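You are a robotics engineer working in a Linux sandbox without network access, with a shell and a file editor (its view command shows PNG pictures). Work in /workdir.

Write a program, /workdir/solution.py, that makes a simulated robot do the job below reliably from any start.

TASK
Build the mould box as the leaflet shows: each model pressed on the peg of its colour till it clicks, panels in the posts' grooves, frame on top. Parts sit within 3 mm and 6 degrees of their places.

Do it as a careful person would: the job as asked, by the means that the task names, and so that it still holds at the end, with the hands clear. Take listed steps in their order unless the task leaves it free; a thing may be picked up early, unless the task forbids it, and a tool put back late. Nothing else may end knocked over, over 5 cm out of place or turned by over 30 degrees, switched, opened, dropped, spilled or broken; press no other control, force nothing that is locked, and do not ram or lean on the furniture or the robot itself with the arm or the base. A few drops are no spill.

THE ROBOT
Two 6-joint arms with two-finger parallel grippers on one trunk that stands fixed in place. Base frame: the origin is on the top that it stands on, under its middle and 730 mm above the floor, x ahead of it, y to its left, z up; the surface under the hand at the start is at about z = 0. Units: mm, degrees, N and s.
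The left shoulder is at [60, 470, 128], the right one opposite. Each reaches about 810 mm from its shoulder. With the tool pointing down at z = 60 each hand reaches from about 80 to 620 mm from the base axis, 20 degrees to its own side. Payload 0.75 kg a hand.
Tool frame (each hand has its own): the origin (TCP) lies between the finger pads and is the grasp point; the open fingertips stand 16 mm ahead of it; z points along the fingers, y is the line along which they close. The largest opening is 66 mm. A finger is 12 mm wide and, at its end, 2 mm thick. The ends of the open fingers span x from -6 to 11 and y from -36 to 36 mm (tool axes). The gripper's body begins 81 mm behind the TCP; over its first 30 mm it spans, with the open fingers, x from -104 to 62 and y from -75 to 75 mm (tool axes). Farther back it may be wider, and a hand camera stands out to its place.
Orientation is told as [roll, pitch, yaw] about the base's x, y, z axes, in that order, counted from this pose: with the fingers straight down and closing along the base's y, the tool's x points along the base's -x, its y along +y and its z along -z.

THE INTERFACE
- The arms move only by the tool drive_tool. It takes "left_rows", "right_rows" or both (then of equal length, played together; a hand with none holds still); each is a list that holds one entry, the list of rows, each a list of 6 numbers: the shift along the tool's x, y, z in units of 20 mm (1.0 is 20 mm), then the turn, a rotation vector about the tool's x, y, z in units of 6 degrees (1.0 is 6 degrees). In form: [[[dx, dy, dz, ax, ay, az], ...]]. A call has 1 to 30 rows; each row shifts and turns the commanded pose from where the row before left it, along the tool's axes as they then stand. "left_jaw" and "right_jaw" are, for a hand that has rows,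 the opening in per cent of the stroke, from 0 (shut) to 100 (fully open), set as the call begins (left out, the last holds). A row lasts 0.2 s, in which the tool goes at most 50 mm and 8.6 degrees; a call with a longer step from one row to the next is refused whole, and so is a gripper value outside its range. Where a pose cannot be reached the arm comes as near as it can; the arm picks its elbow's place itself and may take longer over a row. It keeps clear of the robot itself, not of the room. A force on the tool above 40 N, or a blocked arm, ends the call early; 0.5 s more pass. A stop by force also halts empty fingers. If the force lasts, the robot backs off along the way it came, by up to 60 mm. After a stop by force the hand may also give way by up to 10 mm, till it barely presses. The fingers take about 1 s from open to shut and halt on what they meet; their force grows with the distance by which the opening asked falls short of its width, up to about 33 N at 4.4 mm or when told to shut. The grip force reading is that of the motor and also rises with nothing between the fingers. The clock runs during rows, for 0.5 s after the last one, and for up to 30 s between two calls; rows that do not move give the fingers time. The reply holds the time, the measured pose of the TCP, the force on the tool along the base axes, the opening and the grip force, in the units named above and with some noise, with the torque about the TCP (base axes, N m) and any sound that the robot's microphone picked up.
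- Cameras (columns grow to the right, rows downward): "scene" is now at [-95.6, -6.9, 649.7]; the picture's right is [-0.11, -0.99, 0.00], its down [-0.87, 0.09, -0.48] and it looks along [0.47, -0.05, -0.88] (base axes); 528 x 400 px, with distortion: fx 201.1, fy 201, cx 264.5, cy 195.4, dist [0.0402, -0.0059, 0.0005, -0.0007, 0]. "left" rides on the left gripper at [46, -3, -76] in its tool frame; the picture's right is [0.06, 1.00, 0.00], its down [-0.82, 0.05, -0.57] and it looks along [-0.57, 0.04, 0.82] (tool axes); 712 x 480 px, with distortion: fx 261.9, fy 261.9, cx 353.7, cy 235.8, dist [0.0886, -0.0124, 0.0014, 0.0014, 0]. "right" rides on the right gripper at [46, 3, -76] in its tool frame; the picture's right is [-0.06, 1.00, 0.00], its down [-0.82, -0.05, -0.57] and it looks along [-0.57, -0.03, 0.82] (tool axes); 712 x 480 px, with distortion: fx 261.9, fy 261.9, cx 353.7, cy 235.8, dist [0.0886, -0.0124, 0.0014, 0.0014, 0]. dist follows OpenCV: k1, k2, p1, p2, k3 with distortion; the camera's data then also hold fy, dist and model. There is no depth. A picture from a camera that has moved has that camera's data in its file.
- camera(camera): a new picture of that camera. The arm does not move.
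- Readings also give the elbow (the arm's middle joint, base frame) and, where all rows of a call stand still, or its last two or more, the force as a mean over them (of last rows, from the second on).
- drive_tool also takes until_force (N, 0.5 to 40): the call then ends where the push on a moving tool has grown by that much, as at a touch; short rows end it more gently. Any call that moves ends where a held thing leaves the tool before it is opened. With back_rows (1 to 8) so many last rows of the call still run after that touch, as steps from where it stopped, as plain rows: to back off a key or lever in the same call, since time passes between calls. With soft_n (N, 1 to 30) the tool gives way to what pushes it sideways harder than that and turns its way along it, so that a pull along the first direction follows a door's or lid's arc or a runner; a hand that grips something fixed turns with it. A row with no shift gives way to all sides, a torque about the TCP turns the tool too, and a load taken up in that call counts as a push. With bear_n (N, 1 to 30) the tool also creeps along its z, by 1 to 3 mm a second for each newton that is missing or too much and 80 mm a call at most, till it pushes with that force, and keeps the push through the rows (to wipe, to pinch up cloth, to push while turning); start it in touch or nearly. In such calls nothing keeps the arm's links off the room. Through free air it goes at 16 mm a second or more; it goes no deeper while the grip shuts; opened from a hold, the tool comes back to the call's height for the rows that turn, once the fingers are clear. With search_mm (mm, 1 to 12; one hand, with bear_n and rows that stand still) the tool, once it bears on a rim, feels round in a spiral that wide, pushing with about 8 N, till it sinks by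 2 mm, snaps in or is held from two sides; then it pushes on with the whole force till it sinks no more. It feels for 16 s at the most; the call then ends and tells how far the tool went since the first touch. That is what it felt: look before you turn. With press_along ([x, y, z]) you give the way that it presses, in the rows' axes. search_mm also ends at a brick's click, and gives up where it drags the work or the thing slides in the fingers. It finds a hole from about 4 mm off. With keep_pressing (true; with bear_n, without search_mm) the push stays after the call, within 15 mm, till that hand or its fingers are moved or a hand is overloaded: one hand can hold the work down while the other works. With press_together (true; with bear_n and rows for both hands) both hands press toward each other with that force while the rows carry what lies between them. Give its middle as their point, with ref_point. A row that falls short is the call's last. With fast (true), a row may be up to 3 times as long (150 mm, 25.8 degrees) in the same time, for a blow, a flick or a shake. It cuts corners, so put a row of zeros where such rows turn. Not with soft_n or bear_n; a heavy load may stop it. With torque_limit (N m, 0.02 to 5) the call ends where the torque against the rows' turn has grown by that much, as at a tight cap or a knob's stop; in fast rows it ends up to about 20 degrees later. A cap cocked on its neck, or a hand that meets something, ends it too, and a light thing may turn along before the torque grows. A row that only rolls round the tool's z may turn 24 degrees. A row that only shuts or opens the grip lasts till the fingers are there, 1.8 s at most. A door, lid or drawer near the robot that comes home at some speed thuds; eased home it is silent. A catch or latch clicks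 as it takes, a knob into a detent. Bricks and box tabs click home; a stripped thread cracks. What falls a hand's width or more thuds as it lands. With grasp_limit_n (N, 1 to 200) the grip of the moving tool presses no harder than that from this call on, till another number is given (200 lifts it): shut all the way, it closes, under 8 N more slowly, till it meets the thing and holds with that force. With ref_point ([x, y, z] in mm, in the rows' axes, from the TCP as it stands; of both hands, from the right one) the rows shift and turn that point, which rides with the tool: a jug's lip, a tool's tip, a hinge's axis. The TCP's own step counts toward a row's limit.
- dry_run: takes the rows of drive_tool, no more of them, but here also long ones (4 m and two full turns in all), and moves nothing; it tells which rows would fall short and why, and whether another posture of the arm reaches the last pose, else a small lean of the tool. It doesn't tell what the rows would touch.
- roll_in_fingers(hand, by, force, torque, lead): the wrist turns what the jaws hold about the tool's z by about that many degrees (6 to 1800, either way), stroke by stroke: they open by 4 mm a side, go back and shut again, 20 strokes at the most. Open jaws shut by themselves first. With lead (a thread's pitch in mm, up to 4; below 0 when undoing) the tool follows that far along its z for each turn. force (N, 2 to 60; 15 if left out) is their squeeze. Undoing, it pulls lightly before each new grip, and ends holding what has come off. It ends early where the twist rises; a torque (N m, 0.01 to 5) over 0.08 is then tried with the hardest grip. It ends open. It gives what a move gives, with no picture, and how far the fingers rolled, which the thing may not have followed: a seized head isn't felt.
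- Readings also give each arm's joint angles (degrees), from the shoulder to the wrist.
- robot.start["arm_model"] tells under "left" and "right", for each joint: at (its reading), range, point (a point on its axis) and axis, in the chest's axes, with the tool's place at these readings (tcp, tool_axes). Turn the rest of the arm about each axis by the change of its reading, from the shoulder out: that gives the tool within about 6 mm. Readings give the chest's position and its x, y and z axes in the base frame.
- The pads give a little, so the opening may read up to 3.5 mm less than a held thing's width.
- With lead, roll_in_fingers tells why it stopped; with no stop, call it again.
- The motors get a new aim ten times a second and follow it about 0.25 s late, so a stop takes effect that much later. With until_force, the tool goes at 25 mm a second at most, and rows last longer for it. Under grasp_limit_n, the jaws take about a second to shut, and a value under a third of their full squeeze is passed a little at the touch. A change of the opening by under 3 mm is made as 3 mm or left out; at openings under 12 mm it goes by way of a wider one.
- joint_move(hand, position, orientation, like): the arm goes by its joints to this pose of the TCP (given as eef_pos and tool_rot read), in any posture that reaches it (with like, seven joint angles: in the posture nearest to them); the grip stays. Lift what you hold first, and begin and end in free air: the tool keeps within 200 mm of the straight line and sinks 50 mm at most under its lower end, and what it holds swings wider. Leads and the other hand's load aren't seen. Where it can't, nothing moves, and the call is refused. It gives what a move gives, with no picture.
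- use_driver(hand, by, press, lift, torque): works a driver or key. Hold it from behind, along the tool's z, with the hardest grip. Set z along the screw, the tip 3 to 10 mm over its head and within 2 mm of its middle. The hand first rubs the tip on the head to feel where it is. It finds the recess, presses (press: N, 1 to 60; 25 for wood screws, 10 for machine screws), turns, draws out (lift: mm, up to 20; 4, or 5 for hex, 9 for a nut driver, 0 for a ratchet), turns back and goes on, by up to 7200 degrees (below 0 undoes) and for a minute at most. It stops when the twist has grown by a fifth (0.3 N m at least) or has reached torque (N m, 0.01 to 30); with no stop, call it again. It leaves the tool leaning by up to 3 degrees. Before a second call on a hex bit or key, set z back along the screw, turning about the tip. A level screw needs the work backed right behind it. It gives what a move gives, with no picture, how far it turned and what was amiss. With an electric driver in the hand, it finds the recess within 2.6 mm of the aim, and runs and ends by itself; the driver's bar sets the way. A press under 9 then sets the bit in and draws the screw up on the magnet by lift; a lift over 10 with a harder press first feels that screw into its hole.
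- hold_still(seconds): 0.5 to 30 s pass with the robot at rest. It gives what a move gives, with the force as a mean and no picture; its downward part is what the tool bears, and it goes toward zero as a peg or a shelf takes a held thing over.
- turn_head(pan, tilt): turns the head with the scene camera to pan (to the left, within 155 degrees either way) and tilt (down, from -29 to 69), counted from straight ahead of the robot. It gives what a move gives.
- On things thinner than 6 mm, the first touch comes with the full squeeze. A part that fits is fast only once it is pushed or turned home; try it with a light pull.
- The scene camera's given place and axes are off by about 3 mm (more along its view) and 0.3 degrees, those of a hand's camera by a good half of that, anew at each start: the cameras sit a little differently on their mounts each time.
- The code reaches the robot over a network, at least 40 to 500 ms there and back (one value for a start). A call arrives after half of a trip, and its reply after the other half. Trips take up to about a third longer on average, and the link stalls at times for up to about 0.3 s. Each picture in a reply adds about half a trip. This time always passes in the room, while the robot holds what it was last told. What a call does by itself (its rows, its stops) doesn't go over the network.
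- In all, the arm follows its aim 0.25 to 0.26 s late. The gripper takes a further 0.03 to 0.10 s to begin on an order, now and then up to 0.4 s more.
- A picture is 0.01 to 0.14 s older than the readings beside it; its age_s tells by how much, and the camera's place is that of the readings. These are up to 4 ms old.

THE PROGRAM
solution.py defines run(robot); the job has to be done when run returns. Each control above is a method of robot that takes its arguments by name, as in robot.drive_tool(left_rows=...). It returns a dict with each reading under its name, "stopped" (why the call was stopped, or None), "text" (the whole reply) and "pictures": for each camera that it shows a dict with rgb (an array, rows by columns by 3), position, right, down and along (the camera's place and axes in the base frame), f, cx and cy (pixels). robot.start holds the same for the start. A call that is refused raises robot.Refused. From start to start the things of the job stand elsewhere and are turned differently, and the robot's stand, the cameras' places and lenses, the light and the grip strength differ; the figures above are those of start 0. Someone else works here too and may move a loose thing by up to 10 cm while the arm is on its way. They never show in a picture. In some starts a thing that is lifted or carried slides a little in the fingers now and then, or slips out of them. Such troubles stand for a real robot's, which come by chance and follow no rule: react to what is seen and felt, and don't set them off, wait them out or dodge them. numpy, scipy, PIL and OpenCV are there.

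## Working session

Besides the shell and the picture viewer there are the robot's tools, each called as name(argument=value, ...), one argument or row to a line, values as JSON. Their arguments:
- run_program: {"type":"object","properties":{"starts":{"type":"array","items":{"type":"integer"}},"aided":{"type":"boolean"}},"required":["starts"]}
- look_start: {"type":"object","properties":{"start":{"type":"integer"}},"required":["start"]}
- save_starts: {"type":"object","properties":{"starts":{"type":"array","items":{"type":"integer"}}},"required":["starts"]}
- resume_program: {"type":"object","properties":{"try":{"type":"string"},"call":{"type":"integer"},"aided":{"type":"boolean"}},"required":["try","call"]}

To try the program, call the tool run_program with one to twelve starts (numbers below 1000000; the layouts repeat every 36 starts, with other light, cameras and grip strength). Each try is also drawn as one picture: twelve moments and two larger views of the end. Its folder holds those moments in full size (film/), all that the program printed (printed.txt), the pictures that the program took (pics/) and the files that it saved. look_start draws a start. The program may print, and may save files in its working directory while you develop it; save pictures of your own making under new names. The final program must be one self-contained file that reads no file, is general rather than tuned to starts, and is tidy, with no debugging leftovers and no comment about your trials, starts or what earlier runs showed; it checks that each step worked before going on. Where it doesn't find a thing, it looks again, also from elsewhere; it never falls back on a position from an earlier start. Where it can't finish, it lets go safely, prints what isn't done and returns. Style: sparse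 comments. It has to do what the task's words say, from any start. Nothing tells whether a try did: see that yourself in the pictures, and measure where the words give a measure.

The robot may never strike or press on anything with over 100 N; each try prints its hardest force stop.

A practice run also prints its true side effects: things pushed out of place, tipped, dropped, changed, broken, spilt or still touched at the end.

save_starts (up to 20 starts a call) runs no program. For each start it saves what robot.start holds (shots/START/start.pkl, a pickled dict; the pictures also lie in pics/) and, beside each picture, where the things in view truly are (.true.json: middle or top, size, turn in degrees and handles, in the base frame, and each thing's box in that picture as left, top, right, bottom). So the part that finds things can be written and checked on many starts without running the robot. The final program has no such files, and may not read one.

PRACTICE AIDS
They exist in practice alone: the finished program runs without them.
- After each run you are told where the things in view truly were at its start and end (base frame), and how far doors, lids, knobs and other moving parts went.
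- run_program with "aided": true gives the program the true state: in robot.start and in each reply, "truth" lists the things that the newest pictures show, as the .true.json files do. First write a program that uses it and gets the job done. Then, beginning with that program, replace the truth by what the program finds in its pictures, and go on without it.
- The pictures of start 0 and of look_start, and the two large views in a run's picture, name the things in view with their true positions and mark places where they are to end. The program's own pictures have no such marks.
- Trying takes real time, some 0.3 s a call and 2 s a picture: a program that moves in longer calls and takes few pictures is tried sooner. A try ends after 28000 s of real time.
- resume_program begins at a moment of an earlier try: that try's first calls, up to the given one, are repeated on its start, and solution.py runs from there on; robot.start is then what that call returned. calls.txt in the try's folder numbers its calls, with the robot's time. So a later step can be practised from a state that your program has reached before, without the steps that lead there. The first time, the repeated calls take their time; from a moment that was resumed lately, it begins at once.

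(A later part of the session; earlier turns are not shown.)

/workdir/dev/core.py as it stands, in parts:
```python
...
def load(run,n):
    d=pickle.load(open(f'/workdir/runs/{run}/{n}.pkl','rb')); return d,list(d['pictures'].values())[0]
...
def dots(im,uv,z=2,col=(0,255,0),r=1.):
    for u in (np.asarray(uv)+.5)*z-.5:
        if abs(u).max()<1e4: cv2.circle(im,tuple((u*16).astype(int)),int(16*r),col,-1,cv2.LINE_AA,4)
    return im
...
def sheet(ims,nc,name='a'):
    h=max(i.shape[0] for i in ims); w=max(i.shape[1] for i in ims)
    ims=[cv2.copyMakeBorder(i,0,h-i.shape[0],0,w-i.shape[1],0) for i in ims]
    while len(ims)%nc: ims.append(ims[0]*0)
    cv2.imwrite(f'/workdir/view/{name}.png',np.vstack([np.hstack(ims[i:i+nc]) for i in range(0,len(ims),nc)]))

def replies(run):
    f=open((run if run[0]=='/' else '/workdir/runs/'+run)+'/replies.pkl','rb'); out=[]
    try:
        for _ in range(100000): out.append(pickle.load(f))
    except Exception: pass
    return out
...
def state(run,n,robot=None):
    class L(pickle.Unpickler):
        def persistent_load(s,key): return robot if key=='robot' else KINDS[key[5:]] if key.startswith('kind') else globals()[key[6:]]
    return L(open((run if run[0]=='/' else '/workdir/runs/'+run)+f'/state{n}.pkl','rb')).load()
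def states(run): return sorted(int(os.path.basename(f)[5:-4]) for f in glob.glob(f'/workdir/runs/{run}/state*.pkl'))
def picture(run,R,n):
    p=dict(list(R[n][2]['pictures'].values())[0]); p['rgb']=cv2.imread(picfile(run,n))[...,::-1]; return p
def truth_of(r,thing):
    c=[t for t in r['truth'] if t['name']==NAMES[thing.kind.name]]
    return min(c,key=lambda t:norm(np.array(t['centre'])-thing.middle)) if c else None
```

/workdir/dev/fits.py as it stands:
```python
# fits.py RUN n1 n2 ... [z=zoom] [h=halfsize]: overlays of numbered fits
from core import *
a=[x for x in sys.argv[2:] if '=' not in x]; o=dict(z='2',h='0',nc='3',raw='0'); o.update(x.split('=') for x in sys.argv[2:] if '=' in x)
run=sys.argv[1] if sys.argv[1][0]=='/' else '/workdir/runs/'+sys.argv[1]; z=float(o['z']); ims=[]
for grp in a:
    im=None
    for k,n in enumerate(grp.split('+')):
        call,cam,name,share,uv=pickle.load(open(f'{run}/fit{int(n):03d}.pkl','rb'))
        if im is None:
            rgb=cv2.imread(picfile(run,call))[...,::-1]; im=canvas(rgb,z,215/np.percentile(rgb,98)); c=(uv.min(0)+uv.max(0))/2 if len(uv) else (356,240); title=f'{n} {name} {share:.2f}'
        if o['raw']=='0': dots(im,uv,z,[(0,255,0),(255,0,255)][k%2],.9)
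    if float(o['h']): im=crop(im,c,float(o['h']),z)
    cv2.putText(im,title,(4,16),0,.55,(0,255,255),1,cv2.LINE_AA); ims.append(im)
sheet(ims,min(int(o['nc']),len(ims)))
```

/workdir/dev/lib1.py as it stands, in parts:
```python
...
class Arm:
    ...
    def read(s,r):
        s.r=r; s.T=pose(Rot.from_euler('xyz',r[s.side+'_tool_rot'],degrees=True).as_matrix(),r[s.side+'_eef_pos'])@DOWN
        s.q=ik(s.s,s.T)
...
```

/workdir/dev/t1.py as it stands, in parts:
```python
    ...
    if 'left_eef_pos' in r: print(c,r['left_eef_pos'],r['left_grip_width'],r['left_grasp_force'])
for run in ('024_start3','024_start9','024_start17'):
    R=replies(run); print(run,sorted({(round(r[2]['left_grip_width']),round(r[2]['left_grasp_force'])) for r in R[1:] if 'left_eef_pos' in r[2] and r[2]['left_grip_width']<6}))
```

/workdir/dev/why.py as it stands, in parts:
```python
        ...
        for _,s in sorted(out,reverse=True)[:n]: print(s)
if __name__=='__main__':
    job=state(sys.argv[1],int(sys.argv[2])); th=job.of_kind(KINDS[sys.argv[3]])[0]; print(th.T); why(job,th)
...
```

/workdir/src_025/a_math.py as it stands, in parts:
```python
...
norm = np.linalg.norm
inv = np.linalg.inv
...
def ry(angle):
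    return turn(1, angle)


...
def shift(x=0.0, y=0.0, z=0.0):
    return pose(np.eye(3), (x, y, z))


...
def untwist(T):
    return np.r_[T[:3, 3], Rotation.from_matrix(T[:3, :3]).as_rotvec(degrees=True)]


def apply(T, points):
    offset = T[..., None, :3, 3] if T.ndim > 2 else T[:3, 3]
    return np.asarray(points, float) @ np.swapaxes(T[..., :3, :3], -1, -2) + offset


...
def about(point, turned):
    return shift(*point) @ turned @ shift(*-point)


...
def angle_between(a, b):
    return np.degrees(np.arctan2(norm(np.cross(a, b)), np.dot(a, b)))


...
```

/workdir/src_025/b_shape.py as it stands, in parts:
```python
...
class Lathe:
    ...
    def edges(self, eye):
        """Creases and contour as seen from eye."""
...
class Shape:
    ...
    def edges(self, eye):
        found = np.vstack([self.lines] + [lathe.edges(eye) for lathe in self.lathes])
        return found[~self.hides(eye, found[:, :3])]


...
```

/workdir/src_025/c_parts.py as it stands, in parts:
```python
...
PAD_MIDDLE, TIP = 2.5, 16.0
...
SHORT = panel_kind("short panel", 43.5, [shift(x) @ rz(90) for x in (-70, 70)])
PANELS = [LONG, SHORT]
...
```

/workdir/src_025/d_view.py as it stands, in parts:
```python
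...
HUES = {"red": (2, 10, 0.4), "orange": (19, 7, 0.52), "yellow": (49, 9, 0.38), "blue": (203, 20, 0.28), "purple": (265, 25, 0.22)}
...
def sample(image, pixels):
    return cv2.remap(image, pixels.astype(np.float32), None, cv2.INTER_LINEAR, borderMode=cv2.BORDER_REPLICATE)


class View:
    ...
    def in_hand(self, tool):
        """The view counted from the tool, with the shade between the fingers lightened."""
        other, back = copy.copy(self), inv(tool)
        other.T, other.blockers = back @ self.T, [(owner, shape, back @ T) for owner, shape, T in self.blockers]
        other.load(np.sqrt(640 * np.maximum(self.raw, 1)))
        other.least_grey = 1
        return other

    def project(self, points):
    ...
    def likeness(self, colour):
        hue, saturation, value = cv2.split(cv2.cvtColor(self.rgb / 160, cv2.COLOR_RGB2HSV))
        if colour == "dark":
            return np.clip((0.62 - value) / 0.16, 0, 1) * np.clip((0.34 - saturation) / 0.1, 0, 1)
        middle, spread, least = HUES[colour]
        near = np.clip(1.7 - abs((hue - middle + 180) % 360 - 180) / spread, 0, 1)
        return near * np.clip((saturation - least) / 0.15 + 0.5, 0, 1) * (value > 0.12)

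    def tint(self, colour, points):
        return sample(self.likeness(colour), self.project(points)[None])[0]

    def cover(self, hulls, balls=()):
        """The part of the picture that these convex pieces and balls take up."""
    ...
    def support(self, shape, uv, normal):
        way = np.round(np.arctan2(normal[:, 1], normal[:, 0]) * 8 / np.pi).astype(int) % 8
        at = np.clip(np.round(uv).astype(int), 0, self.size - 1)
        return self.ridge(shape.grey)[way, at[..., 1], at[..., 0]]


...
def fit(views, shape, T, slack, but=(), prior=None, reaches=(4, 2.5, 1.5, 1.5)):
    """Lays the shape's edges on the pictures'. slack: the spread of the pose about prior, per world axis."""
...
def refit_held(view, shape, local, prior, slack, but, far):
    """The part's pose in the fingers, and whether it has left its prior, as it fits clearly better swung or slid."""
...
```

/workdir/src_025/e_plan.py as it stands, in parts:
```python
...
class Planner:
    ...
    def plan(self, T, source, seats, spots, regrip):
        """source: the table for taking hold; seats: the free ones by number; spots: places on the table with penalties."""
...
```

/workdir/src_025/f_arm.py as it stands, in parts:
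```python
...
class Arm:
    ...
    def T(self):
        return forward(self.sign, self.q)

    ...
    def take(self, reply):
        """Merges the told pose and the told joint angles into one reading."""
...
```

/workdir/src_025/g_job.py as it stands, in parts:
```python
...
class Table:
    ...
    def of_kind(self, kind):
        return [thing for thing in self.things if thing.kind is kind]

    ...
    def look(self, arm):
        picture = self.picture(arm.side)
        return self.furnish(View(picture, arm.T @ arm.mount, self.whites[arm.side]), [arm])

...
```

View /workdir/view/a.png

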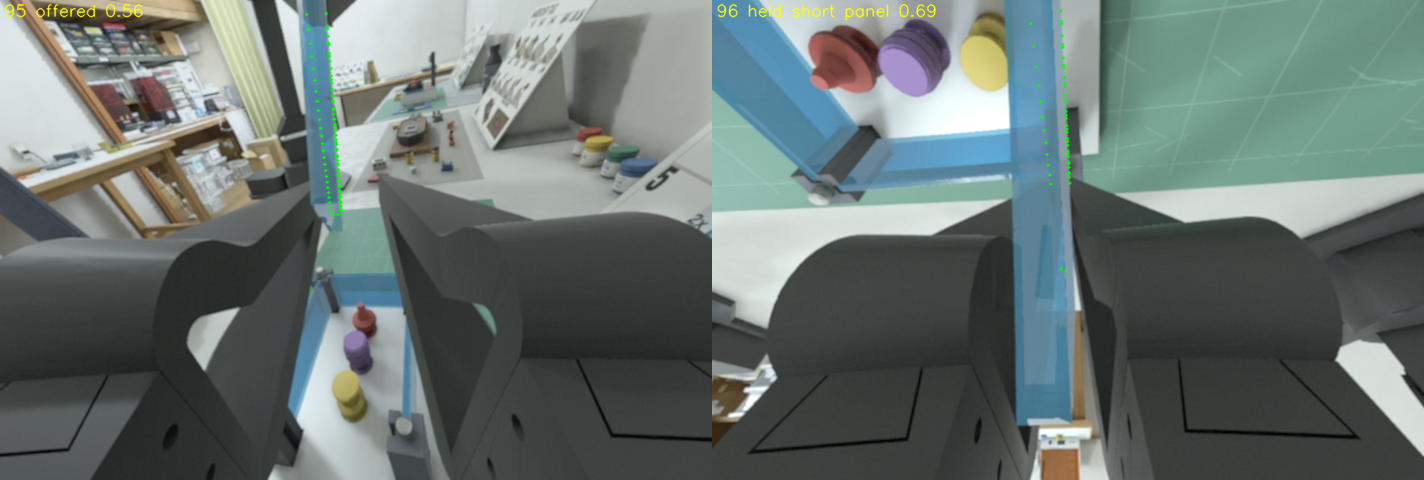

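```bash
cd /workdir && awk '$1>=298 && $1<=324' runs/025_start26/log.txt | grep -v 'short \[' | sed -e 's/  */ /g' | cut -c1-190
```

```text
 298 834.4 . l 33 [296.9 36. 115.2] F [ 0.6 -2.2 1.7] w 3.90 
 298 834.4 levelled [-7.15 0.33 45.08 0.11 -0.01 0.15] [ 0.6 -2.2 1.7]
 299 839.0 . l 18 [303.5 35.4 103. ] F [-0.3 1.7 -1.4] w 3.90 
 299 839.0 centred [-0.49 -0.33 32.87 -0.01 -0.04 -0.13] [-0.3 1.7 -1.4]
 300 839.0 fit 89 held short panel 0.83 496 [ 0.95 0.38 52.98] [ 0.12 0.01 -0.1 ] [-0.03 0.02 -0. ] 
 301 842.9 . l 10 [303. 35. 69.1] F [ 2.7 -5.1 4.9] w 3.90 
 301 842.9 entered 0 [-1.01 -0.76 -0.91 -0.01 0.1 -0.1 ] [ 2.7 -5.1 4.9] False
 302 844.7 . l 4 [302.9 34.9 69.2] F [-0.05 -0.01 -0.63] w 3.90 
 303 846.0 . l 1 [303. 34.8 69.3] F [ 0.07 -0.04 -0.82] w 19.80 
 304 848.3 . l 7 [302.8 34.6 102.8] F [-1. 2.4 -1.1] w 19.80 
 305 848.3 fit 90 base 0.71 4711 [308.05 -34.93 17.48] [-0.05 -0.14 1.48 0.24 0.2 -0.25]
 305 848.3 fit 91 seated short panel 0.94 511 [306.45 35.36 16.69] [-0.84 0.3 -1.09 0.31 0.45 0.15]
 305 848.3 == short panel
 305 848.3 plan short panel 6.14 -1 None [352.06 -78.76 238.62] lean 14.78 57.58 92.84
 306 856.8 . l 28 [386.3 143.3 84.6] F [-5.4 5.7 -3.4] w 19.80 
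 307 856.8 fit 92 slotted block 0.93 1015 [405.87 188.37 -0.7 ]
 307 856.8 fit 93 short panel 0.90 412 [388.13 188.98 7.93]
 308 859.7 . l 6 [388.3 149.8 61.9] F [-0.6 0.3 -1.7] w 19.80 
 309 861.6 . l 5 [388.2 151.6 55. ] F [ 0. -0.1 -0.6] w 19.80 
 310 863.1 . l 1 [388.2 151.7 55.3] F [-2.37 2.66 -0.36] w 3.90 
 310 863.1 gripped 3.90 5 [-0.28 0.39 -0.18 -0. 0.16 0.09]
 311 865.7 . l 8 [388.6 151.1 78.9] F [ 2. -1.6 -0.8] w 3.90 
 312 871.0 . l 22 [350.1 -43.4 287.7] F [-0.4 0.2 -2.3] w 3.90 
 313 871.0 fit 94 held short panel 0.55 580 [23.9 0.57 55.35] [ 0.01 0.83 -0.04] [ 0.28 -0. 1.16] 
 314 878.0 . r 25 [ 356.5 -100.2 218.7] F [-2.2 -0.9 -0.8] w 20.30 
 315 878.0 fit 95 offered 0.56 608 [23.27 -7.05 24.39] [ 4.88 -5.25 0.48 3.83 0.16 1.33]
 316 881.0 . r 6 [346.1 -76. 226.8] F [1.6 1.7 0.5] w 20.30 
 317 882.9 . r 5 [342.6 -69.6 226.7] F [-3.4 -0.6 0.3] w 20.30 
 318 884.6 . r 4 [342.5 -69.6 226.9] F [-2.6 -1.3 -0.8] w 20.30 
 319 886.3 . r 4 [342.6 -69.6 227.2] F [-1.8 -1. 0.1] w 20.30 
 320 888.0 . r 4 [342.7 -69.6 227.4] F [-2. -1.5 -0.5] w 20.30 
 321 889.5 . r 1 [342.5 -69.4 227.5] F [-2.66 -1.49 -0.45] w 0.30 
 321 889.5 gripped 0.30 5 [ 0.24 0.79 0.73 -0.17 -0.11 -0.21]
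 322 890.8 . l 1 [350.2 -43.1 289.5] F [ 1.65 -1.59 0.59] w 19.80 
 323 893.8 . l 10 [342.2 -5.8 314.8] F [ 3.8 -4. 2.7] w 19.80 
 323 893.8 == short panel
 323 893.8 plan short panel 0.86 1 1 [ 308.8 -104.93 68. ] lean 93.35 15.11 None
 324 899.3 . l 22 [300.3 470.7 220.8] F [1.9 0.8 2.2] w 19.80 
```

```bash
cd /workdir/dev && cat > t.py <<'EOF'
from core import *
run='025_start26'; R=replies(run)
for c in (313,315):
    print(c,[t for t in R[c][2]['truth'] if 'short' in t['name'] and t['centre'][2]>100])
job=state(run,305); th=[t for t in job.of_kind(SHORT) if t.seat is None][0]
carry=job.plan(th); print(carry.goal.round(2), apply(carry.goal,[0,0,26]), angle_between(carry.goal[:3,2],[0,0,1])); print(inv(carry.hold).round(2))
EOF
python3 t.py; python3 fits.py 025_start26 89 94 z=1 nc=2
```

```text
313 [{'name': 'short side panel', 'centre': [360.0, -90.0, 258.0], 'size': [87.0, 5.0, 52.0], 'yaw': 95.0, 'tilt': 126, 'foot_top_z': [208.0, 308.0]}]
315 [{'name': 'short side panel', 'centre': [360.0, -90.0, 259.0], 'size': [87.0, 5.0, 52.0], 'yaw': 95.0, 'tilt': 126, 'foot_top_z': [209.0, 309.0]}]
[[  0.23   0.95  -0.21 352.06]
 [ -0.25   0.27   0.93 -78.76]
 [  0.94  -0.16   0.3  238.62]
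 [  0.     0.     0.     1.  ]] [346.58 -54.59 246.51] 72.35168763209384
[[-0.97 -0.    0.26 23.76]
 [-0.    1.    0.   -0.  ]
 [-0.26 -0.   -0.97 55.14]
 [ 0.    0.    0.    1.  ]]
```

View /workdir/view/a.png

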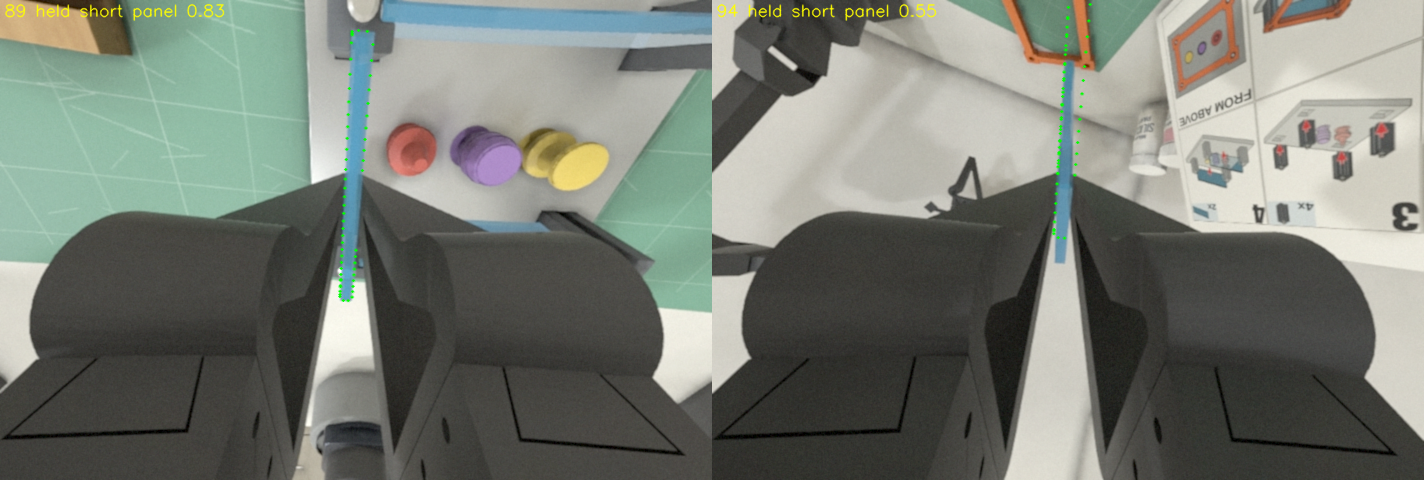

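```bash
cd /workdir/dev && cat > mkheld.py <<'EOF'
# dataset of pictures of held panels
from core import *
out=[]
for d in sorted(glob.glob('/workdir/runs/02[45]*')):
    run=os.path.basename(d); R=replies(run)
    for c in states(run):
        if c+1>=len(R) or R[c+1][0]!='camera': continue
        job=state(run,c); arms=[a for a in job.arms if a.held and a.held.kind in PANELS]
        if not arms or R[c+1][1]['camera']!=arms[0].side: continue
        out.append((run,c))
pickle.dump(out,open('/tmp/heldset.pkl','wb')); print(len(out))
EOF
python3 mkheld.py; cat > hs.py <<'EOF'
from core import *
SET=pickle.load(open('/tmp/heldset.pkl','rb')); _R={}
def case(run,c,n=None):
    if run not in _R: _R.clear(); _R[run]=replies(run)
    R=_R[run]; job=state(run,c); arm=[a for a in job.arms if a.held][0]; th=arm.held; n=n or c+1
    if n!=c+1: arm.take([r for r in R[1:n] if r[0]!='camera'][-1][2])
    job.picture=lambda cam: picture(run,R,n)
    view=job.look(arm); tr=truth_of(R[n][2],th)
    return job,arm,th,view,tr
if __name__=='__main__':
    ims=[]; seen=set()
    for run,c in SET:
        if run in seen: continue
        seen.add(run); job,arm,th,view,tr=case(run,c)
        b=view.likeness('blue'); im=np.clip(view.rgb[...,::-1]*1.2,0,255).astype(np.uint8)[:340,315:385]
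        ims.append(np.hstack([im,np.repeat((b[:340,315:385,None]*255).astype(np.uint8),3,2)]))
    sheet(ims,12)
EOF
python3 hs.py
```

```text
130
```

View /workdir/view/a.png

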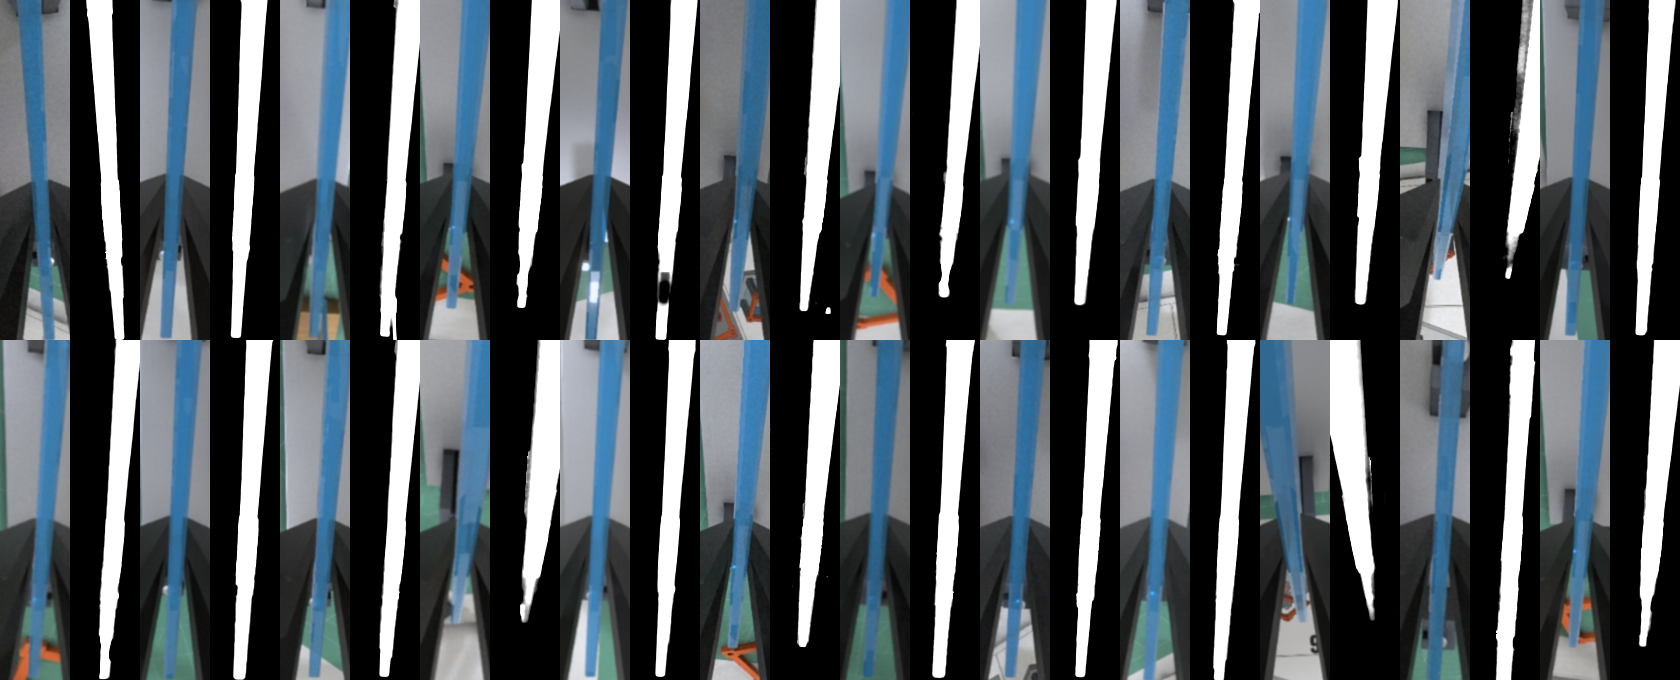

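```bash
cd /workdir/dev && cat > t.py <<'EOF'
from hs import *
def ends(view, shape, poses):
    eye, angles = view.T[:3, 3], np.arange(-8, 78, 0.2)
    rays = np.c_[-np.sin(np.radians(angles)), 0 * angles, np.cos(np.radians(angles))]
    blue = np.max([view.tint("blue", eye * [1, 0, 1] + far * rays) for far in (70, 140)], 0)
    gain = np.cumsum(blue - 0.5) * 0.4
    corners = apply(poses, shape.corners) - eye
    seen = np.degrees(np.arctan2(-corners[..., 0], corners[..., 2]))
    i=(gain-np.minimum.accumulate(gain)).argmax(); j=gain[:i+1].argmin()
    return angles[j]-max(seen.min(),-8), angles[i]-min(seen.max(),78), seen.min(), seen.max()
rows=[]
for run,c in SET:
    job,arm,th,view,tr=case(run,c); own=view.in_hand(arm.T)
    plain=copy.copy(view); plain.T=own.T
    st=fit([own],th.kind.shape,th.local,(0.5,1,0.5,1,0.5,1),[th],th.taken)
    e=ends(plain,th.kind.shape,th.local); d=np.array(tr['centre'])-th.middle if tr else np.zeros(3)
    tilt=angle_between(th.T[:3,2],[0,0,1]); tt=min(tr['tilt'],180-tr['tilt']) if tr else -1
    rows.append((*e[:2],d[2]))
    if max(abs(e[0]),abs(e[1]))>0.9 or abs(d[2])>3 or st.share<0.65: print(run[:3],run[9:],c,th.kind.name[0],np.round(e,1),'share %.2f'%st.share,'true-believed',d.round(0),'tilt %.0f/%d'%(tilt,tt))
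rows=np.array(rows); print(np.percentile(rows,[5,25,50,75,95],axis=0))
EOF
python3 t.py
```

```text
024 10 406 s [  0.   -4.1 -11.1  38.5] share 0.79 true-believed [2. 0. 0.] tilt 0/0
024 10 416 s [  0.   -1.7 -11.1  38.5] share 0.74 true-believed [1. 1. 1.] tilt 3/4
024 10 427 s [  0.    1.6 -11.4  38.4] share 0.65 true-believed [ 3. -1.  2.] tilt 3/10
024 10 438 s [  0.    3.8 -13.7  36.8] share 0.68 true-believed [ 4. -4.  5.] tilt 4/12
024 10 460 s [ 2.2 -1.4  8.6 56. ] share 0.54 true-believed [-3.  4. -7.] tilt 0/2
024 14 272 l [  0.    6.1 -14.6  55.9] share 0.72 true-believed [-1.  2.  0.] tilt 0/0
024 17 321 l [ 2.2 -0.3 -7.4 52.9] share 0.86 true-believed [-1.  2.  0.] tilt 0/1
024 17 376 s [-0.1 -1.5  8.1 55.3] share 0.67 true-believed [ 3. -0. -4.] tilt 0/1
024 21 302 s [ 0.3 -2.  -1.9 51.2] share 0.71 true-believed [ 2. -5. -4.] tilt 0/0
024 22 351 s [ 1.3 -0.5  7.9 55.3] share 0.82 true-believed [-6.  1.  1.] tilt 0/1
024 24 244 l [  0.   -1.9 -12.8  50.1] share 0.75 true-believed [ 0. -2. -6.] tilt 1/1
024 24 258 l [  0.   -2.  -12.8  50. ] share 0.74 true-believed [-1. -3. -6.] tilt 1/1
024 24 270 l [  0.   -2.1 -12.8  50.1] share 0.75 true-believed [-0. -2. -5.] tilt 0/1
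024 24 282 l [  0.   -2.3 -12.8  50.1] share 0.70 true-believed [-0. -3. -5.] tilt 1/1
024 24 294 l [  0.   -2.3 -12.8  50.1] share 0.75 true-believed [ 0. -2. -6.] tilt 1/1
024 24 306 l [  0.   -2.1 -12.8  50.1] share 0.75 true-believed [-0. -3. -6.] tilt 1/1
024 24 332 l [ 2.4  1.7 -5.4 53.3] share 0.73 true-believed [-1. -2.  5.] tilt 0/0
024 24 356 l [  0.   -2.4 -13.4  50.2] share 0.72 true-believed [-0. -2. -7.] tilt 0/0
024 24 381 s [ 0.1 -2.2  1.9 50. ] share 0.78 true-believed [ 1. -3. -5.] tilt 0/0
024 24 393 s [ 0.5 -2.   1.9 50. ] share 0.70 true-believed [ 0. -2. -5.] tilt 1/0
024 24 406 s [ 0.7 -2.   1.9 50. ] share 0.75 true-believed [ 1. -2. -5.] tilt 1/1
024 24 418 s [-0.5 -2.   1.9 50. ] share 0.75 true-believed [-0. -2. -5.] tilt 0/1
024 24 431 s [ 0.5 -2.   1.9 50. ] share 0.78 true-believed [ 1. -2. -5.] tilt 0/1
024 24 443 s [-3.7 -2.   1.9 50. ] share 0.70 true-believed [ 0. -2. -6.] tilt 1/0
024 24 471 s [  0.   -0.7 -18.7  39.7] share 0.66 true-believed [-1. -1.  4.] tilt 0/1
024 24 493 s [ 0.4 -2.1  1.8 50.5] share 0.81 true-believed [ 1. -3. -5.] tilt 1/1
024 24 506 s [ 0.4 -1.8  1.8 50.4] share 0.73 true-believed [ 1. -2. -5.] tilt 1/0
024 24 519 s [-0.3 -1.5  1.7 50.3] share 0.80 true-believed [-0. -2. -4.] tilt 0/0
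024 24 532 s [-0.6 -1.9  1.8 50.5] share 0.80 true-believed [-0. -2. -4.] tilt 0/1
024 24 546 s [-0.4 -1.6  1.8 50.4] share 0.79 true-believed [ 0. -3. -5.] tilt 0/1
024 24 558 s [-0.5 -1.9  1.9 50.5] share 0.85 true-believed [ 1. -2. -5.] tilt 0/1
024 29 362 l [  0.    3.  -16.4  50.4] share 0.63 true-believed [ 2. -5. -0.] tilt 2/9
024 29 381 l [  0.    1.5 -30.8  46.5] share 0.85 true-believed [1. 4. 1.] tilt 1/1
024 3 326 s [-0.3  8.4 -0.3 49.6] share 0.87 true-believed [-2.  1. -1.] tilt 0/0
025 16 329 s [  0.   -5.3 -10.2  38.9] share 0.72 true-believed [-0.  4. -0.] tilt 0/0
025 16 339 s [  0.   -5.6 -10.4  39.2] share 0.76 true-believed [0. 3. 0.] tilt 3/2
025 16 346 s [  0.   -1.1 -11.1  37.3] share 0.67 true-believed [1. 4. 2.] tilt 1/9
025 16 354 s [  0.    0.9 -13.2  35.7] share 0.69 true-believed [2. 4. 6.] tilt 2/11
025 16 364 s [  6.2  12.3 -13.2  35.7] share 0.65 true-believed [5. 3. 6.] tilt 4/42
025 16 374 s [  4.2  14.  -13.2  35.8] share 0.62 true-believed [6. 4. 8.] tilt 3/50
025 16 413 s [-6.9 -7.2  9.7 56. ] share 0.54 true-believed [11.  6. -4.] tilt 0/15
025 19 355 l [  0.    1.3 -17.6  50.7] share 0.75 true-believed [0. 4. 3.] tilt 0/0
025 25 286 s [ 0.  -2.5 -8.1 42.7] share 0.61 true-believed [-5.  3. -5.] tilt 0/1
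025 26 293 s [ 0.3 -1.3 -2.1 50.3] share 0.61 true-believed [ 1. -2. -4.] tilt 0/0
025 26 326 s [  0.   26.5 -14.7  42.9] share 0.69 true-believed [25. -3. 28.] tilt 0/56
025 26 335 s [  0.   27.8 -11.   43. ] share 0.77 true-believed [37. -2. 38.] tilt 49/54
025 30 271 l [  0.   -1.4 -20.9  45. ] share 0.87 true-believed [-9. -1. -0.] tilt 0/0
025 30 294 l [  0.   -4.9 -11.1  45.9] share 0.83 true-believed [-10.  -1.  -1.] tilt 0/1
025 31 243 l [  0.    3.9 -14.1  61.7] share 0.61 true-believed [ 1.  5. -1.] tilt 1/13
025 31 274 l [ 1.9 -1.9 -6.1 68.5] share 0.66 true-believed [ 0.  3. -6.] tilt 0/1
025 31 298 s [ 2.2 -0.3 -5.  46.3] share 0.69 true-believed [-0.  3. -0.] tilt 0/0
025 31 322 s [  0.   -6.2 -13.7  37.2] share 0.52 true-believed [ 2.  5. -5.] tilt 1/2
025 32 326 s [  0.   -1.2 -13.7  41.4] share 0.70 true-believed [2. 4. 3.] tilt 0/0
025 32 333 s [  0.   -1.3 -13.7  41.5] share 0.71 true-believed [2. 3. 2.] tilt 0/0
[[-0.43 -2.46 -5.66]
 [ 0.   -1.31 -1.29]
 [ 0.   -0.23 -0.03]
 [ 0.    0.04  0.93]
 [ 1.62  3.83  4.44]]
```

```bash
cd /workdir/dev && cat > t2.py <<'EOF'
from hs import *
ims=[]
for r,c in [('024_start10',406),('024_start14',272),('024_start3',326),('025_start16',329),('025_start30',294),('025_start31',322),('024_start17',321),('025_start31',298),('024_start29',381)]:
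    job,arm,th,view,tr=case(r,c); own=view.in_hand(arm.T)
    b=view.likeness('blue'); im=np.clip(view.rgb[...,::-1]*1.2,0,255).astype(np.uint8)
    dots(im,own.project(apply(th.local,th.kind.shape.corners)),1,(0,0,255),1.5)
    ims.append(np.hstack([im[:420,305:395],np.repeat((b[:420,305:395,None]*255).astype(np.uint8),3,2)]))
sheet(ims,9)
EOF
python3 t2.py
```

```text
(no output)
```

View /workdir/view/a.png

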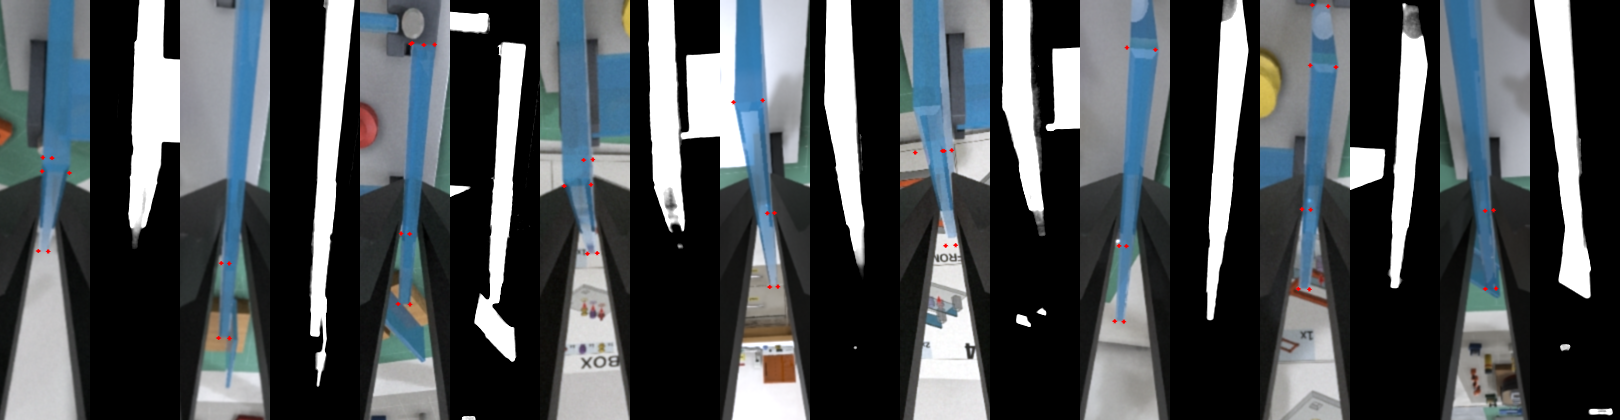

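```bash
cd /workdir/dev && cat > rp.py <<'EOF'
from hs import *
import time
P=dict(a=0.1,dead=0.5,top=5,pen0=0.04,pen1=0.012,sat=0.2)
for x in sys.argv[1:]:
    if '=' in x: P[x.split('=')[0]]=float(x.split('=')[1])
HUES['pale']=(203,20,P['sat'])
def end_misfit(view, tool, shape, others):
    eye, angles = apply(inv(tool), view.T[:3, 3]), np.arange(-8, 78, 0.2)
    rays = np.c_[-np.sin(np.radians(angles)), 0 * angles, np.cos(np.radians(angles))]
    pixels = view.project(apply(tool, eye * [1, 0, 1] + np.array([70 * rays, 140 * rays])))
    blue = sample(view.likeness("pale"), pixels).max(0) - 0.5
    gain = np.cumsum(np.where(sample(np.float32(view.cover(others)), pixels).max(0) > 0, np.minimum(blue, 0), blue)) * 0.4

    def misfit(poses):
        corners = apply(poses, shape.corners) - eye
        seen = np.degrees(np.arctan2(-corners[..., 0], corners[..., 2]))
        covered = np.interp(seen.max(-1), angles, gain) - np.interp(seen.min(-1), angles, gain)
        return P['a'] * np.log1p(np.maximum((gain - np.minimum.accumulate(gain)).max() - covered - P['dead'], 0)*2)
    return misfit
def refit2(view, shape, local, prior, slack, but, far, handicap):
    stayed, fits, ranked = fit([view], shape, local, slack, but, prior), [], []
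    slides = np.array([(x, 0, z) for x in np.arange(-far, far + 0.1, 0.6) for z in np.arange(-9, 13, 1.5)])
    for angle in range(-72, 73, 4):
        T = about(np.array([PAD_MIDDLE, 0, 10]), ry(angle)) @ local
        points, _, normal, length = (column[::2] for column in view.edges(shape, T, but))
        tried = slides[norm(slides, axis=1) < (far + 5 if abs(angle) < 10 else 3)]
        if len(points) >= 8:
            poses=np.array([shift(*t) @ T for t in tried])
            score = view.support(shape, view.project(apply(poses, points)), normal) @ length / length.sum()
            score -= 0.004 * norm(tried, axis=1) + handicap(poses)
            ranked.append((score.max(), poses[score.argmax()]))
    for _, T in sorted(ranked, key=lambda entry: -entry[0])[:int(P['top'])]:
        fits.append(fit([view], shape, T, (1.5, 1, 1.5, 1, 2, 1), but, reaches=(3, 2, 1.5)))
    def worth(found):
        gone = norm(apply(found.T, shape.corners) - apply(stayed.T, shape.corners), axis=1).mean()
        return found.share - handicap(found.T) - (found is not stayed) * (P['pen0'] + P['pen1'] * min(gone, 10))
    found = max([stayed] + fits, key=worth)
    return found, found is not stayed
if __name__=='__main__':
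  t0=time.time(); E=[]
  for run,c in SET:
    job,arm,th,view,tr=case(run,c); own=view.in_hand(arm.T); sl=(0.5,1,0.5,1,0.5,1)
    others=[apply(o.T,o.kind.shape.corners) for o in job.things if o.kind in PANELS and o is not th]
    h=end_misfit(view,arm.T,th.kind.shape,others)
    f,slid=refit2(own,th.kind.shape,th.local,th.taken,sl,[th],9,h)
    f0,slid0=refit_held(own,th.kind.shape,th.local,th.taken,sl,[th],9)
    def err(f):
        T=arm.T@f.T; d=np.array(tr['centre'])-apply(T,[0,0,26]); tt=min(tr['tilt'],180-tr['tilt'])
        t=angle_between(T[:3,2],[0,0,1]); return np.array([d@T[:3,0],d[2],tt-min(t,180-t)])
    e,e0=err(f),err(f0); E.append(np.r_[e,e0])
    if slid or slid0 or abs(e).max()>3.5: print(run[:3],run[9:],c,th.kind.name[0],'old',int(slid0),e0.round(0),'%.2f'%f0.share,'new',int(slid),e.round(0),'%.2f h %.2f/%.2f'%(f.share,h(th.local),h(f.T)))
  E=np.abs(E); print('over 3.5:',(E>3.5).sum(0),'time',time.time()-t0)
EOF
timeout 550 python3 rp.py
```

```text
024 10 321 l old 1 [-2.  0. -0.] 0.92 new 1 [-2.  0. -0.] 0.92 h 0.00/0.00
024 10 427 s old 1 [5. 5. 7.] 0.81 new 1 [ 3.  2. -1.] 0.78 h 0.13/0.00
024 10 438 s old 1 [3. 3. 4.] 0.85 new 1 [ 2.  1. -0.] 0.85 h 0.21/0.00
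024 10 460 s old 1 [ 1. -2.  2.] 0.90 new 1 [ 2. -0. -0.] 0.90 h 0.18/0.00
024 13 331 s old 0 [ 4. -0.  1.] 0.91 new 0 [ 4. -0.  1.] 0.91 h 0.00/0.00
024 13 352 s old 0 [ 4. -1.  1.] 0.94 new 0 [ 4. -1.  1.] 0.94 h 0.00/0.00
024 17 376 s old 0 [ 3. -4.  1.] 0.67 new 1 [2. 0. 0.] 0.82 h 0.11/0.00
024 21 255 l old 0 [4. 1. 0.] 0.88 new 0 [4. 1. 0.] 0.88 h 0.00/0.00
024 21 302 s old 1 [-4. -0. -1.] 0.93 new 1 [-3.  1. -0.] 0.95 h 0.14/0.00
024 21 326 s old 0 [-5.  2. -0.] 0.90 new 0 [-5.  2. -0.] 0.90 h 0.00/0.00
024 22 317 s old 0 [-4. -0. -1.] 0.88 new 0 [-4. -0. -1.] 0.88 h 0.05/0.00
024 22 351 s old 1 [-4.  1.  1.] 0.92 new 1 [-4.  1.  1.] 0.92 h 0.00/0.00
024 24 244 l old 0 [-2. -6. -0.] 0.75 new 1 [ 0. -2. -3.] 0.75 h 0.13/0.00
024 24 258 l old 0 [-3. -6.  1.] 0.74 new 1 [-6. -4. -2.] 0.77 h 0.14/0.00
024 24 270 l old 0 [-2. -5.  0.] 0.75 new 1 [-2. -1. -2.] 0.77 h 0.14/0.00
024 24 282 l old 0 [-2. -6. -0.] 0.70 new 1 [-1. -4. -2.] 0.75 h 0.15/0.00
024 24 294 l old 0 [-2. -6. -0.] 0.75 new 1 [-4. -4. -2.] 0.78 h 0.15/0.00
024 24 306 l old 0 [-2. -6.  0.] 0.75 new 1 [-4. -3. -2.] 0.77 h 0.14/0.00
024 24 332 l old 0 [-2.  5. -1.] 0.73 new 1 [-1. -0. -0.] 0.82 h 0.15/0.00
024 24 356 l old 0 [-2. -7. -1.] 0.72 new 1 [-1. -2. -3.] 0.77 h 0.15/0.00
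024 24 381 s old 0 [-1. -5. -1.] 0.78 new 1 [ 1. -2. -4.] 0.82 h 0.16/0.00
024 24 393 s old 0 [ 0. -5. -1.] 0.70 new 1 [-0. -1. -0.] 0.70 h 0.13/0.00
024 24 406 s old 0 [-1. -5.  1.] 0.75 new 1 [-1. -2.  1.] 0.75 h 0.13/0.03
024 24 418 s old 0 [ 0. -5.  1.] 0.75 new 1 [-0. -3. -4.] 0.79 h 0.15/0.03
024 24 431 s old 0 [-1. -5.  1.] 0.78 new 1 [-0. -2. -3.] 0.79 h 0.14/0.00
024 24 443 s old 0 [-0. -6. -1.] 0.70 new 1 [-1. -3. -9.] 0.74 h 0.13/0.00
024 24 471 s old 1 [ 5. -0.  1.] 0.88 new 1 [ 5. -0.  1.] 0.88 h 0.09/0.00
024 24 493 s old 0 [-0. -5.  1.] 0.81 new 1 [ 0. -2. -3.] 0.81 h 0.14/0.00
024 24 506 s old 0 [-0. -5. -0.] 0.73 new 1 [-1.  0. -0.] 0.76 h 0.13/0.00
024 24 519 s old 0 [-0. -4. -0.] 0.80 new 1 [-1. -1. -5.] 0.89 h 0.12/0.00
024 24 532 s old 0 [ 0. -4.  1.] 0.80 new 1 [ 0. -1. -4.] 0.84 h 0.15/0.00
024 24 546 s old 0 [-0. -5.  1.] 0.79 new 1 [-0. -0.  1.] 0.77 h 0.13/0.00
024 24 558 s old 0 [-0. -5.  0.] 0.85 new 1 [-1. -2. -3.] 0.89 h 0.14/0.00
024 29 362 l old 1 [ 2. -0. -1.] 0.80 new 1 [ 2. -0. -1.] 0.80 h 0.18/0.00
024 29 381 l old 0 [-4.  1.  0.] 0.85 new 0 [-4.  1.  0.] 0.85 h 0.00/0.00
024 35 279 s old 0 [-4.  1. -1.] 0.93 new 0 [-4.  1. -1.] 0.93 h 0.00/0.00
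024 7 237 l old 1 [ 1.  1. -0.] 0.89 new 1 [-0.  1. -0.] 0.89 h 0.00/0.00
024 7 273 l old 0 [-9.  1.  1.] 0.93 new 0 [-9.  1.  1.] 0.93 h 0.00/0.00
024 7 296 s old 0 [-6.  0.  1.] 0.80 new 0 [-6.  0.  1.] 0.80 h 0.00/0.00
024 7 330 s old 0 [-4.  2.  1.] 0.85 new 0 [-4.  2.  1.] 0.85 h 0.00/0.00
024 9 280 s old 0 [ 5. -0. -0.] 0.91 new 0 [ 5. -0. -0.] 0.91 h 0.00/0.00
025 16 329 s old 0 [ 0. -0. -0.] 0.72 new 1 [ 1.  4. -0.] 0.77 h 0.10/0.02
025 16 339 s old 1 [1. 2. 0.] 0.86 new 1 [ 2.  5. -4.] 0.83 h 0.13/0.00
025 16 346 s old 1 [3. 6. 7.] 0.77 new 1 [2. 1. 2.] 0.76 h 0.06/0.00
025 16 354 s old 0 [3. 5. 9.] 0.69 new 1 [2. 2. 1.] 0.77 h 0.20/0.00
025 16 364 s old 0 [ 6.  6. 38.] 0.65 new 1 [ -3.   2. -17.] 0.74 h 0.35/0.00
025 16 374 s old 1 [1. 4. 4.] 0.80 new 1 [10.  2. 16.] 0.74 h 0.36/0.00
025 16 413 s old 1 [ 9.  3. -5.] 0.75 new 1 [1. 3. 6.] 0.72 h 0.30/0.00
025 19 323 l old 0 [ 4.  0. -0.] 0.79 new 0 [ 4.  0. -0.] 0.79 h 0.00/0.00
025 19 355 l old 1 [-3. -0. -1.] 0.90 new 1 [-3. -0. -1.] 0.90 h 0.09/0.00
025 20 359 s old 0 [ 0.  1. -0.] 0.80 new 1 [-1.  0. -0.] 0.87 h 0.01/0.00
025 23 365 s old 0 [-4.  1. -0.] 0.88 new 0 [-4.  1. -0.] 0.88 h 0.00/0.00
025 25 286 s old 1 [-5.  1.  1.] 0.75 new 1 [-5. -0.  0.] 0.78 h 0.15/0.00
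025 26 293 s old 1 [ 2.  1. -3.] 0.85 new 1 [ 1. -0. -0.] 0.88 h 0.11/0.00
025 26 326 s old 0 [25. 28. 55.] 0.69 new 0 [25. 28. 55.] 0.69 h 0.40/0.40
025 26 335 s old 0 [-5. 38.  5.] 0.77 new 0 [-5. 38.  5.] 0.77 h 0.40/0.40
025 28 271 l old 0 [ 4. -0. -0.] 0.88 new 0 [ 4. -0. -0.] 0.88 h 0.00/0.00
025 28 292 l old 0 [ 4.  0. -0.] 0.89 new 0 [ 4.  0. -0.] 0.89 h 0.00/0.00
025 28 339 s old 0 [ 0. -1. -0.] 0.85 new 1 [ 1.  0. -0.] 0.92 h 0.00/0.00
025 30 271 l old 0 [ 9. -0. -0.] 0.87 new 0 [ 9. -0. -0.] 0.87 h 0.00/0.00
025 30 294 l old 0 [10. -0.  1.] 0.83 new 0 [10. -0.  1.] 0.83 h 0.05/0.04
025 31 243 l old 0 [ 6. -0. 12.] 0.61 new 1 [ 4. -2.  1.] 0.74 h 0.21/0.00
025 31 253 l old 0 [ 4. -2.  1.] 0.75 new 0 [ 4. -2.  1.] 0.75 h 0.00/0.00
025 31 274 l old 0 [ 3. -6.  0.] 0.66 new 1 [3. 0. 1.] 0.75 h 0.20/0.00
025 31 322 s old 1 [-0.  1. -1.] 0.89 new 1 [-0.  1. -1.] 0.89 h 0.13/0.00
025 32 244 l old 0 [ 4.  2. -0.] 0.83 new 0 [ 4.  2. -0.] 0.83 h 0.00/0.00
025 32 271 l old 0 [ 4.  1. -0.] 0.86 new 0 [ 4.  1. -0.] 0.86 h 0.00/0.00
025 32 326 s old 0 [ 4.  3. -0.] 0.70 new 1 [ 1.  2. -3.] 0.73 h 0.08/0.00
025 32 333 s old 0 [ 3.  2. -0.] 0.71 new 1 [ 4.  3. -4.] 0.74 h 0.08/0.00
over 3.5: [31  7 12 31 29 10] time 94.23626375198364
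```

```bash
cd /workdir/dev && python3 - <<'EOF'
s=open('rp.py').read()
s=s.replace("sat=0.2)","sat=0.2,sw=0.01)")
s=s.replace("        return found.share - handicap(found.T) -","        return found.share - handicap(found.T) - P['sw']*min(abs(untwist(found.T@inv(local))[4]),6) -")
s=s.replace("score -= 0.004 * norm(tried, axis=1) + handicap(poses)","score -= 0.004 * norm(tried, axis=1) + handicap(poses) + P['sw']*min(abs(angle),6)")
s=s.replace("if slid or slid0 or abs(e).max()>3.5:","if abs(e[1:]).max()>3.5:")
open('rp.py','w').write(s)
EOF
cat > t3.py <<'EOF'
from rp import *
run='025_start26'; R=replies(run)
job=state(run,305); th=[t for t in job.of_kind(SHORT) if t.seat is None][0]
carry=job.plan(th); arm=job.arms[1]; arm.take(R[312][2]); th.holder,th.local,arm.held=arm,inv(carry.hold),th
job.picture=lambda cam: picture(run,R,313); view=job.look(arm); own=view.in_hand(arm.T)
h=end_misfit(view,arm.T,th.kind.shape,[])
f,slid=refit2(own,th.kind.shape,th.local,th.local,(0.5,1,0.5,1,0.5,1),[th],9,h)
T=arm.T@f.T; print(slid,f.share,h(f.T),apply(T,[0,0,26]),angle_between(T[:3,2],[0,0,1]),untwist(f.T@inv(th.local)), 'true 360 -90 258 126')
EOF
(timeout 500 python3 rp.py sw=0.012 > /tmp/o1 &) ; python3 t3.py; timeout 500 python3 rp.py sw=0.006 sat=0.17 > /tmp/o2; sleep 3; cat /tmp/o1; echo; cat /tmp/o2
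```

```text
True 0.5386470299791674 0.13281089957884992 [357.18 -82.12 262.25] 127.79358221868102 [  8.32   0.51   4.88  -0.09 -56.42   0.1 ] true 360 -90 258 126
024 24 244 l old 0 [-2. -6. -0.] 0.75 new 0 [-2. -6. -0.] 0.75 h 0.13/0.13
024 24 258 l old 0 [-3. -6.  1.] 0.74 new 1 [-6. -4. -2.] 0.77 h 0.14/0.00
024 24 282 l old 0 [-2. -6. -0.] 0.70 new 1 [-8. -4. -1.] 0.75 h 0.15/0.00
024 24 294 l old 0 [-2. -6. -0.] 0.75 new 1 [-4. -4. -2.] 0.78 h 0.15/0.00
024 24 381 s old 0 [-1. -5. -1.] 0.78 new 1 [ 1. -2. -4.] 0.82 h 0.16/0.00
024 24 418 s old 0 [ 0. -5.  1.] 0.75 new 1 [-0. -3. -4.] 0.79 h 0.15/0.03
025 16 329 s old 0 [ 0. -0. -0.] 0.72 new 1 [ 1.  4. -0.] 0.77 h 0.10/0.02
025 16 339 s old 1 [1. 2. 0.] 0.86 new 1 [ 1.  4. -0.] 0.82 h 0.13/0.06
025 16 346 s old 1 [3. 6. 7.] 0.77 new 1 [3. 3. 5.] 0.77 h 0.06/0.05
025 16 364 s old 0 [ 6.  6. 38.] 0.65 new 1 [ -3.   2. -17.] 0.74 h 0.35/0.00
025 16 374 s old 1 [1. 4. 4.] 0.80 new 1 [10.  2. 16.] 0.74 h 0.36/0.00
025 16 413 s old 1 [ 9.  3. -5.] 0.75 new 1 [1. 3. 6.] 0.72 h 0.30/0.00
025 26 326 s old 0 [25. 28. 55.] 0.69 new 0 [25. 28. 55.] 0.69 h 0.40/0.40
025 26 335 s old 0 [-5. 38.  5.] 0.77 new 0 [-5. 38.  5.] 0.77 h 0.40/0.40
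over 3.5: [32  8  8 31 29 10] time 91.90650224685669

024 24 244 l old 0 [-2. -6. -0.] 0.75 new 0 [-2. -6. -0.] 0.75 h 0.13/0.13
024 24 258 l old 0 [-3. -6.  1.] 0.74 new 1 [-6. -4. -2.] 0.77 h 0.14/0.00
024 24 282 l old 0 [-2. -6. -0.] 0.70 new 1 [-1. -4. -2.] 0.75 h 0.15/0.00
024 24 294 l old 0 [-2. -6. -0.] 0.75 new 1 [-4. -4. -2.] 0.78 h 0.15/0.00
024 24 381 s old 0 [-1. -5. -1.] 0.78 new 1 [ 1. -2. -4.] 0.82 h 0.16/0.00
024 24 406 s old 0 [-1. -5.  1.] 0.75 new 0 [-1. -5.  1.] 0.75 h 0.13/0.13
024 24 506 s old 0 [-0. -5. -0.] 0.73 new 1 [ 0. -3. -5.] 0.72 h 0.13/0.00
024 24 546 s old 0 [-0. -5.  1.] 0.79 new 1 [ 0. -4. -4.] 0.80 h 0.14/0.00
025 16 364 s old 0 [ 6.  6. 38.] 0.65 new 1 [ -3.   2. -17.] 0.74 h 0.35/0.00
025 16 374 s old 1 [1. 4. 4.] 0.80 new 1 [ -2.   2. -16.] 0.74 h 0.35/0.00
025 16 413 s old 1 [ 9.  3. -5.] 0.75 new 1 [1. 3. 6.] 0.72 h 0.30/0.00
025 26 326 s old 0 [25. 28. 55.] 0.69 new 0 [25. 28. 55.] 0.69 h 0.40/0.40
025 26 335 s old 0 [-5. 38.  5.] 0.77 new 0 [-5. 38.  5.] 0.77 h 0.40/0.40
over 3.5: [29  8  8 31 29 10] time 90.62293434143066
```

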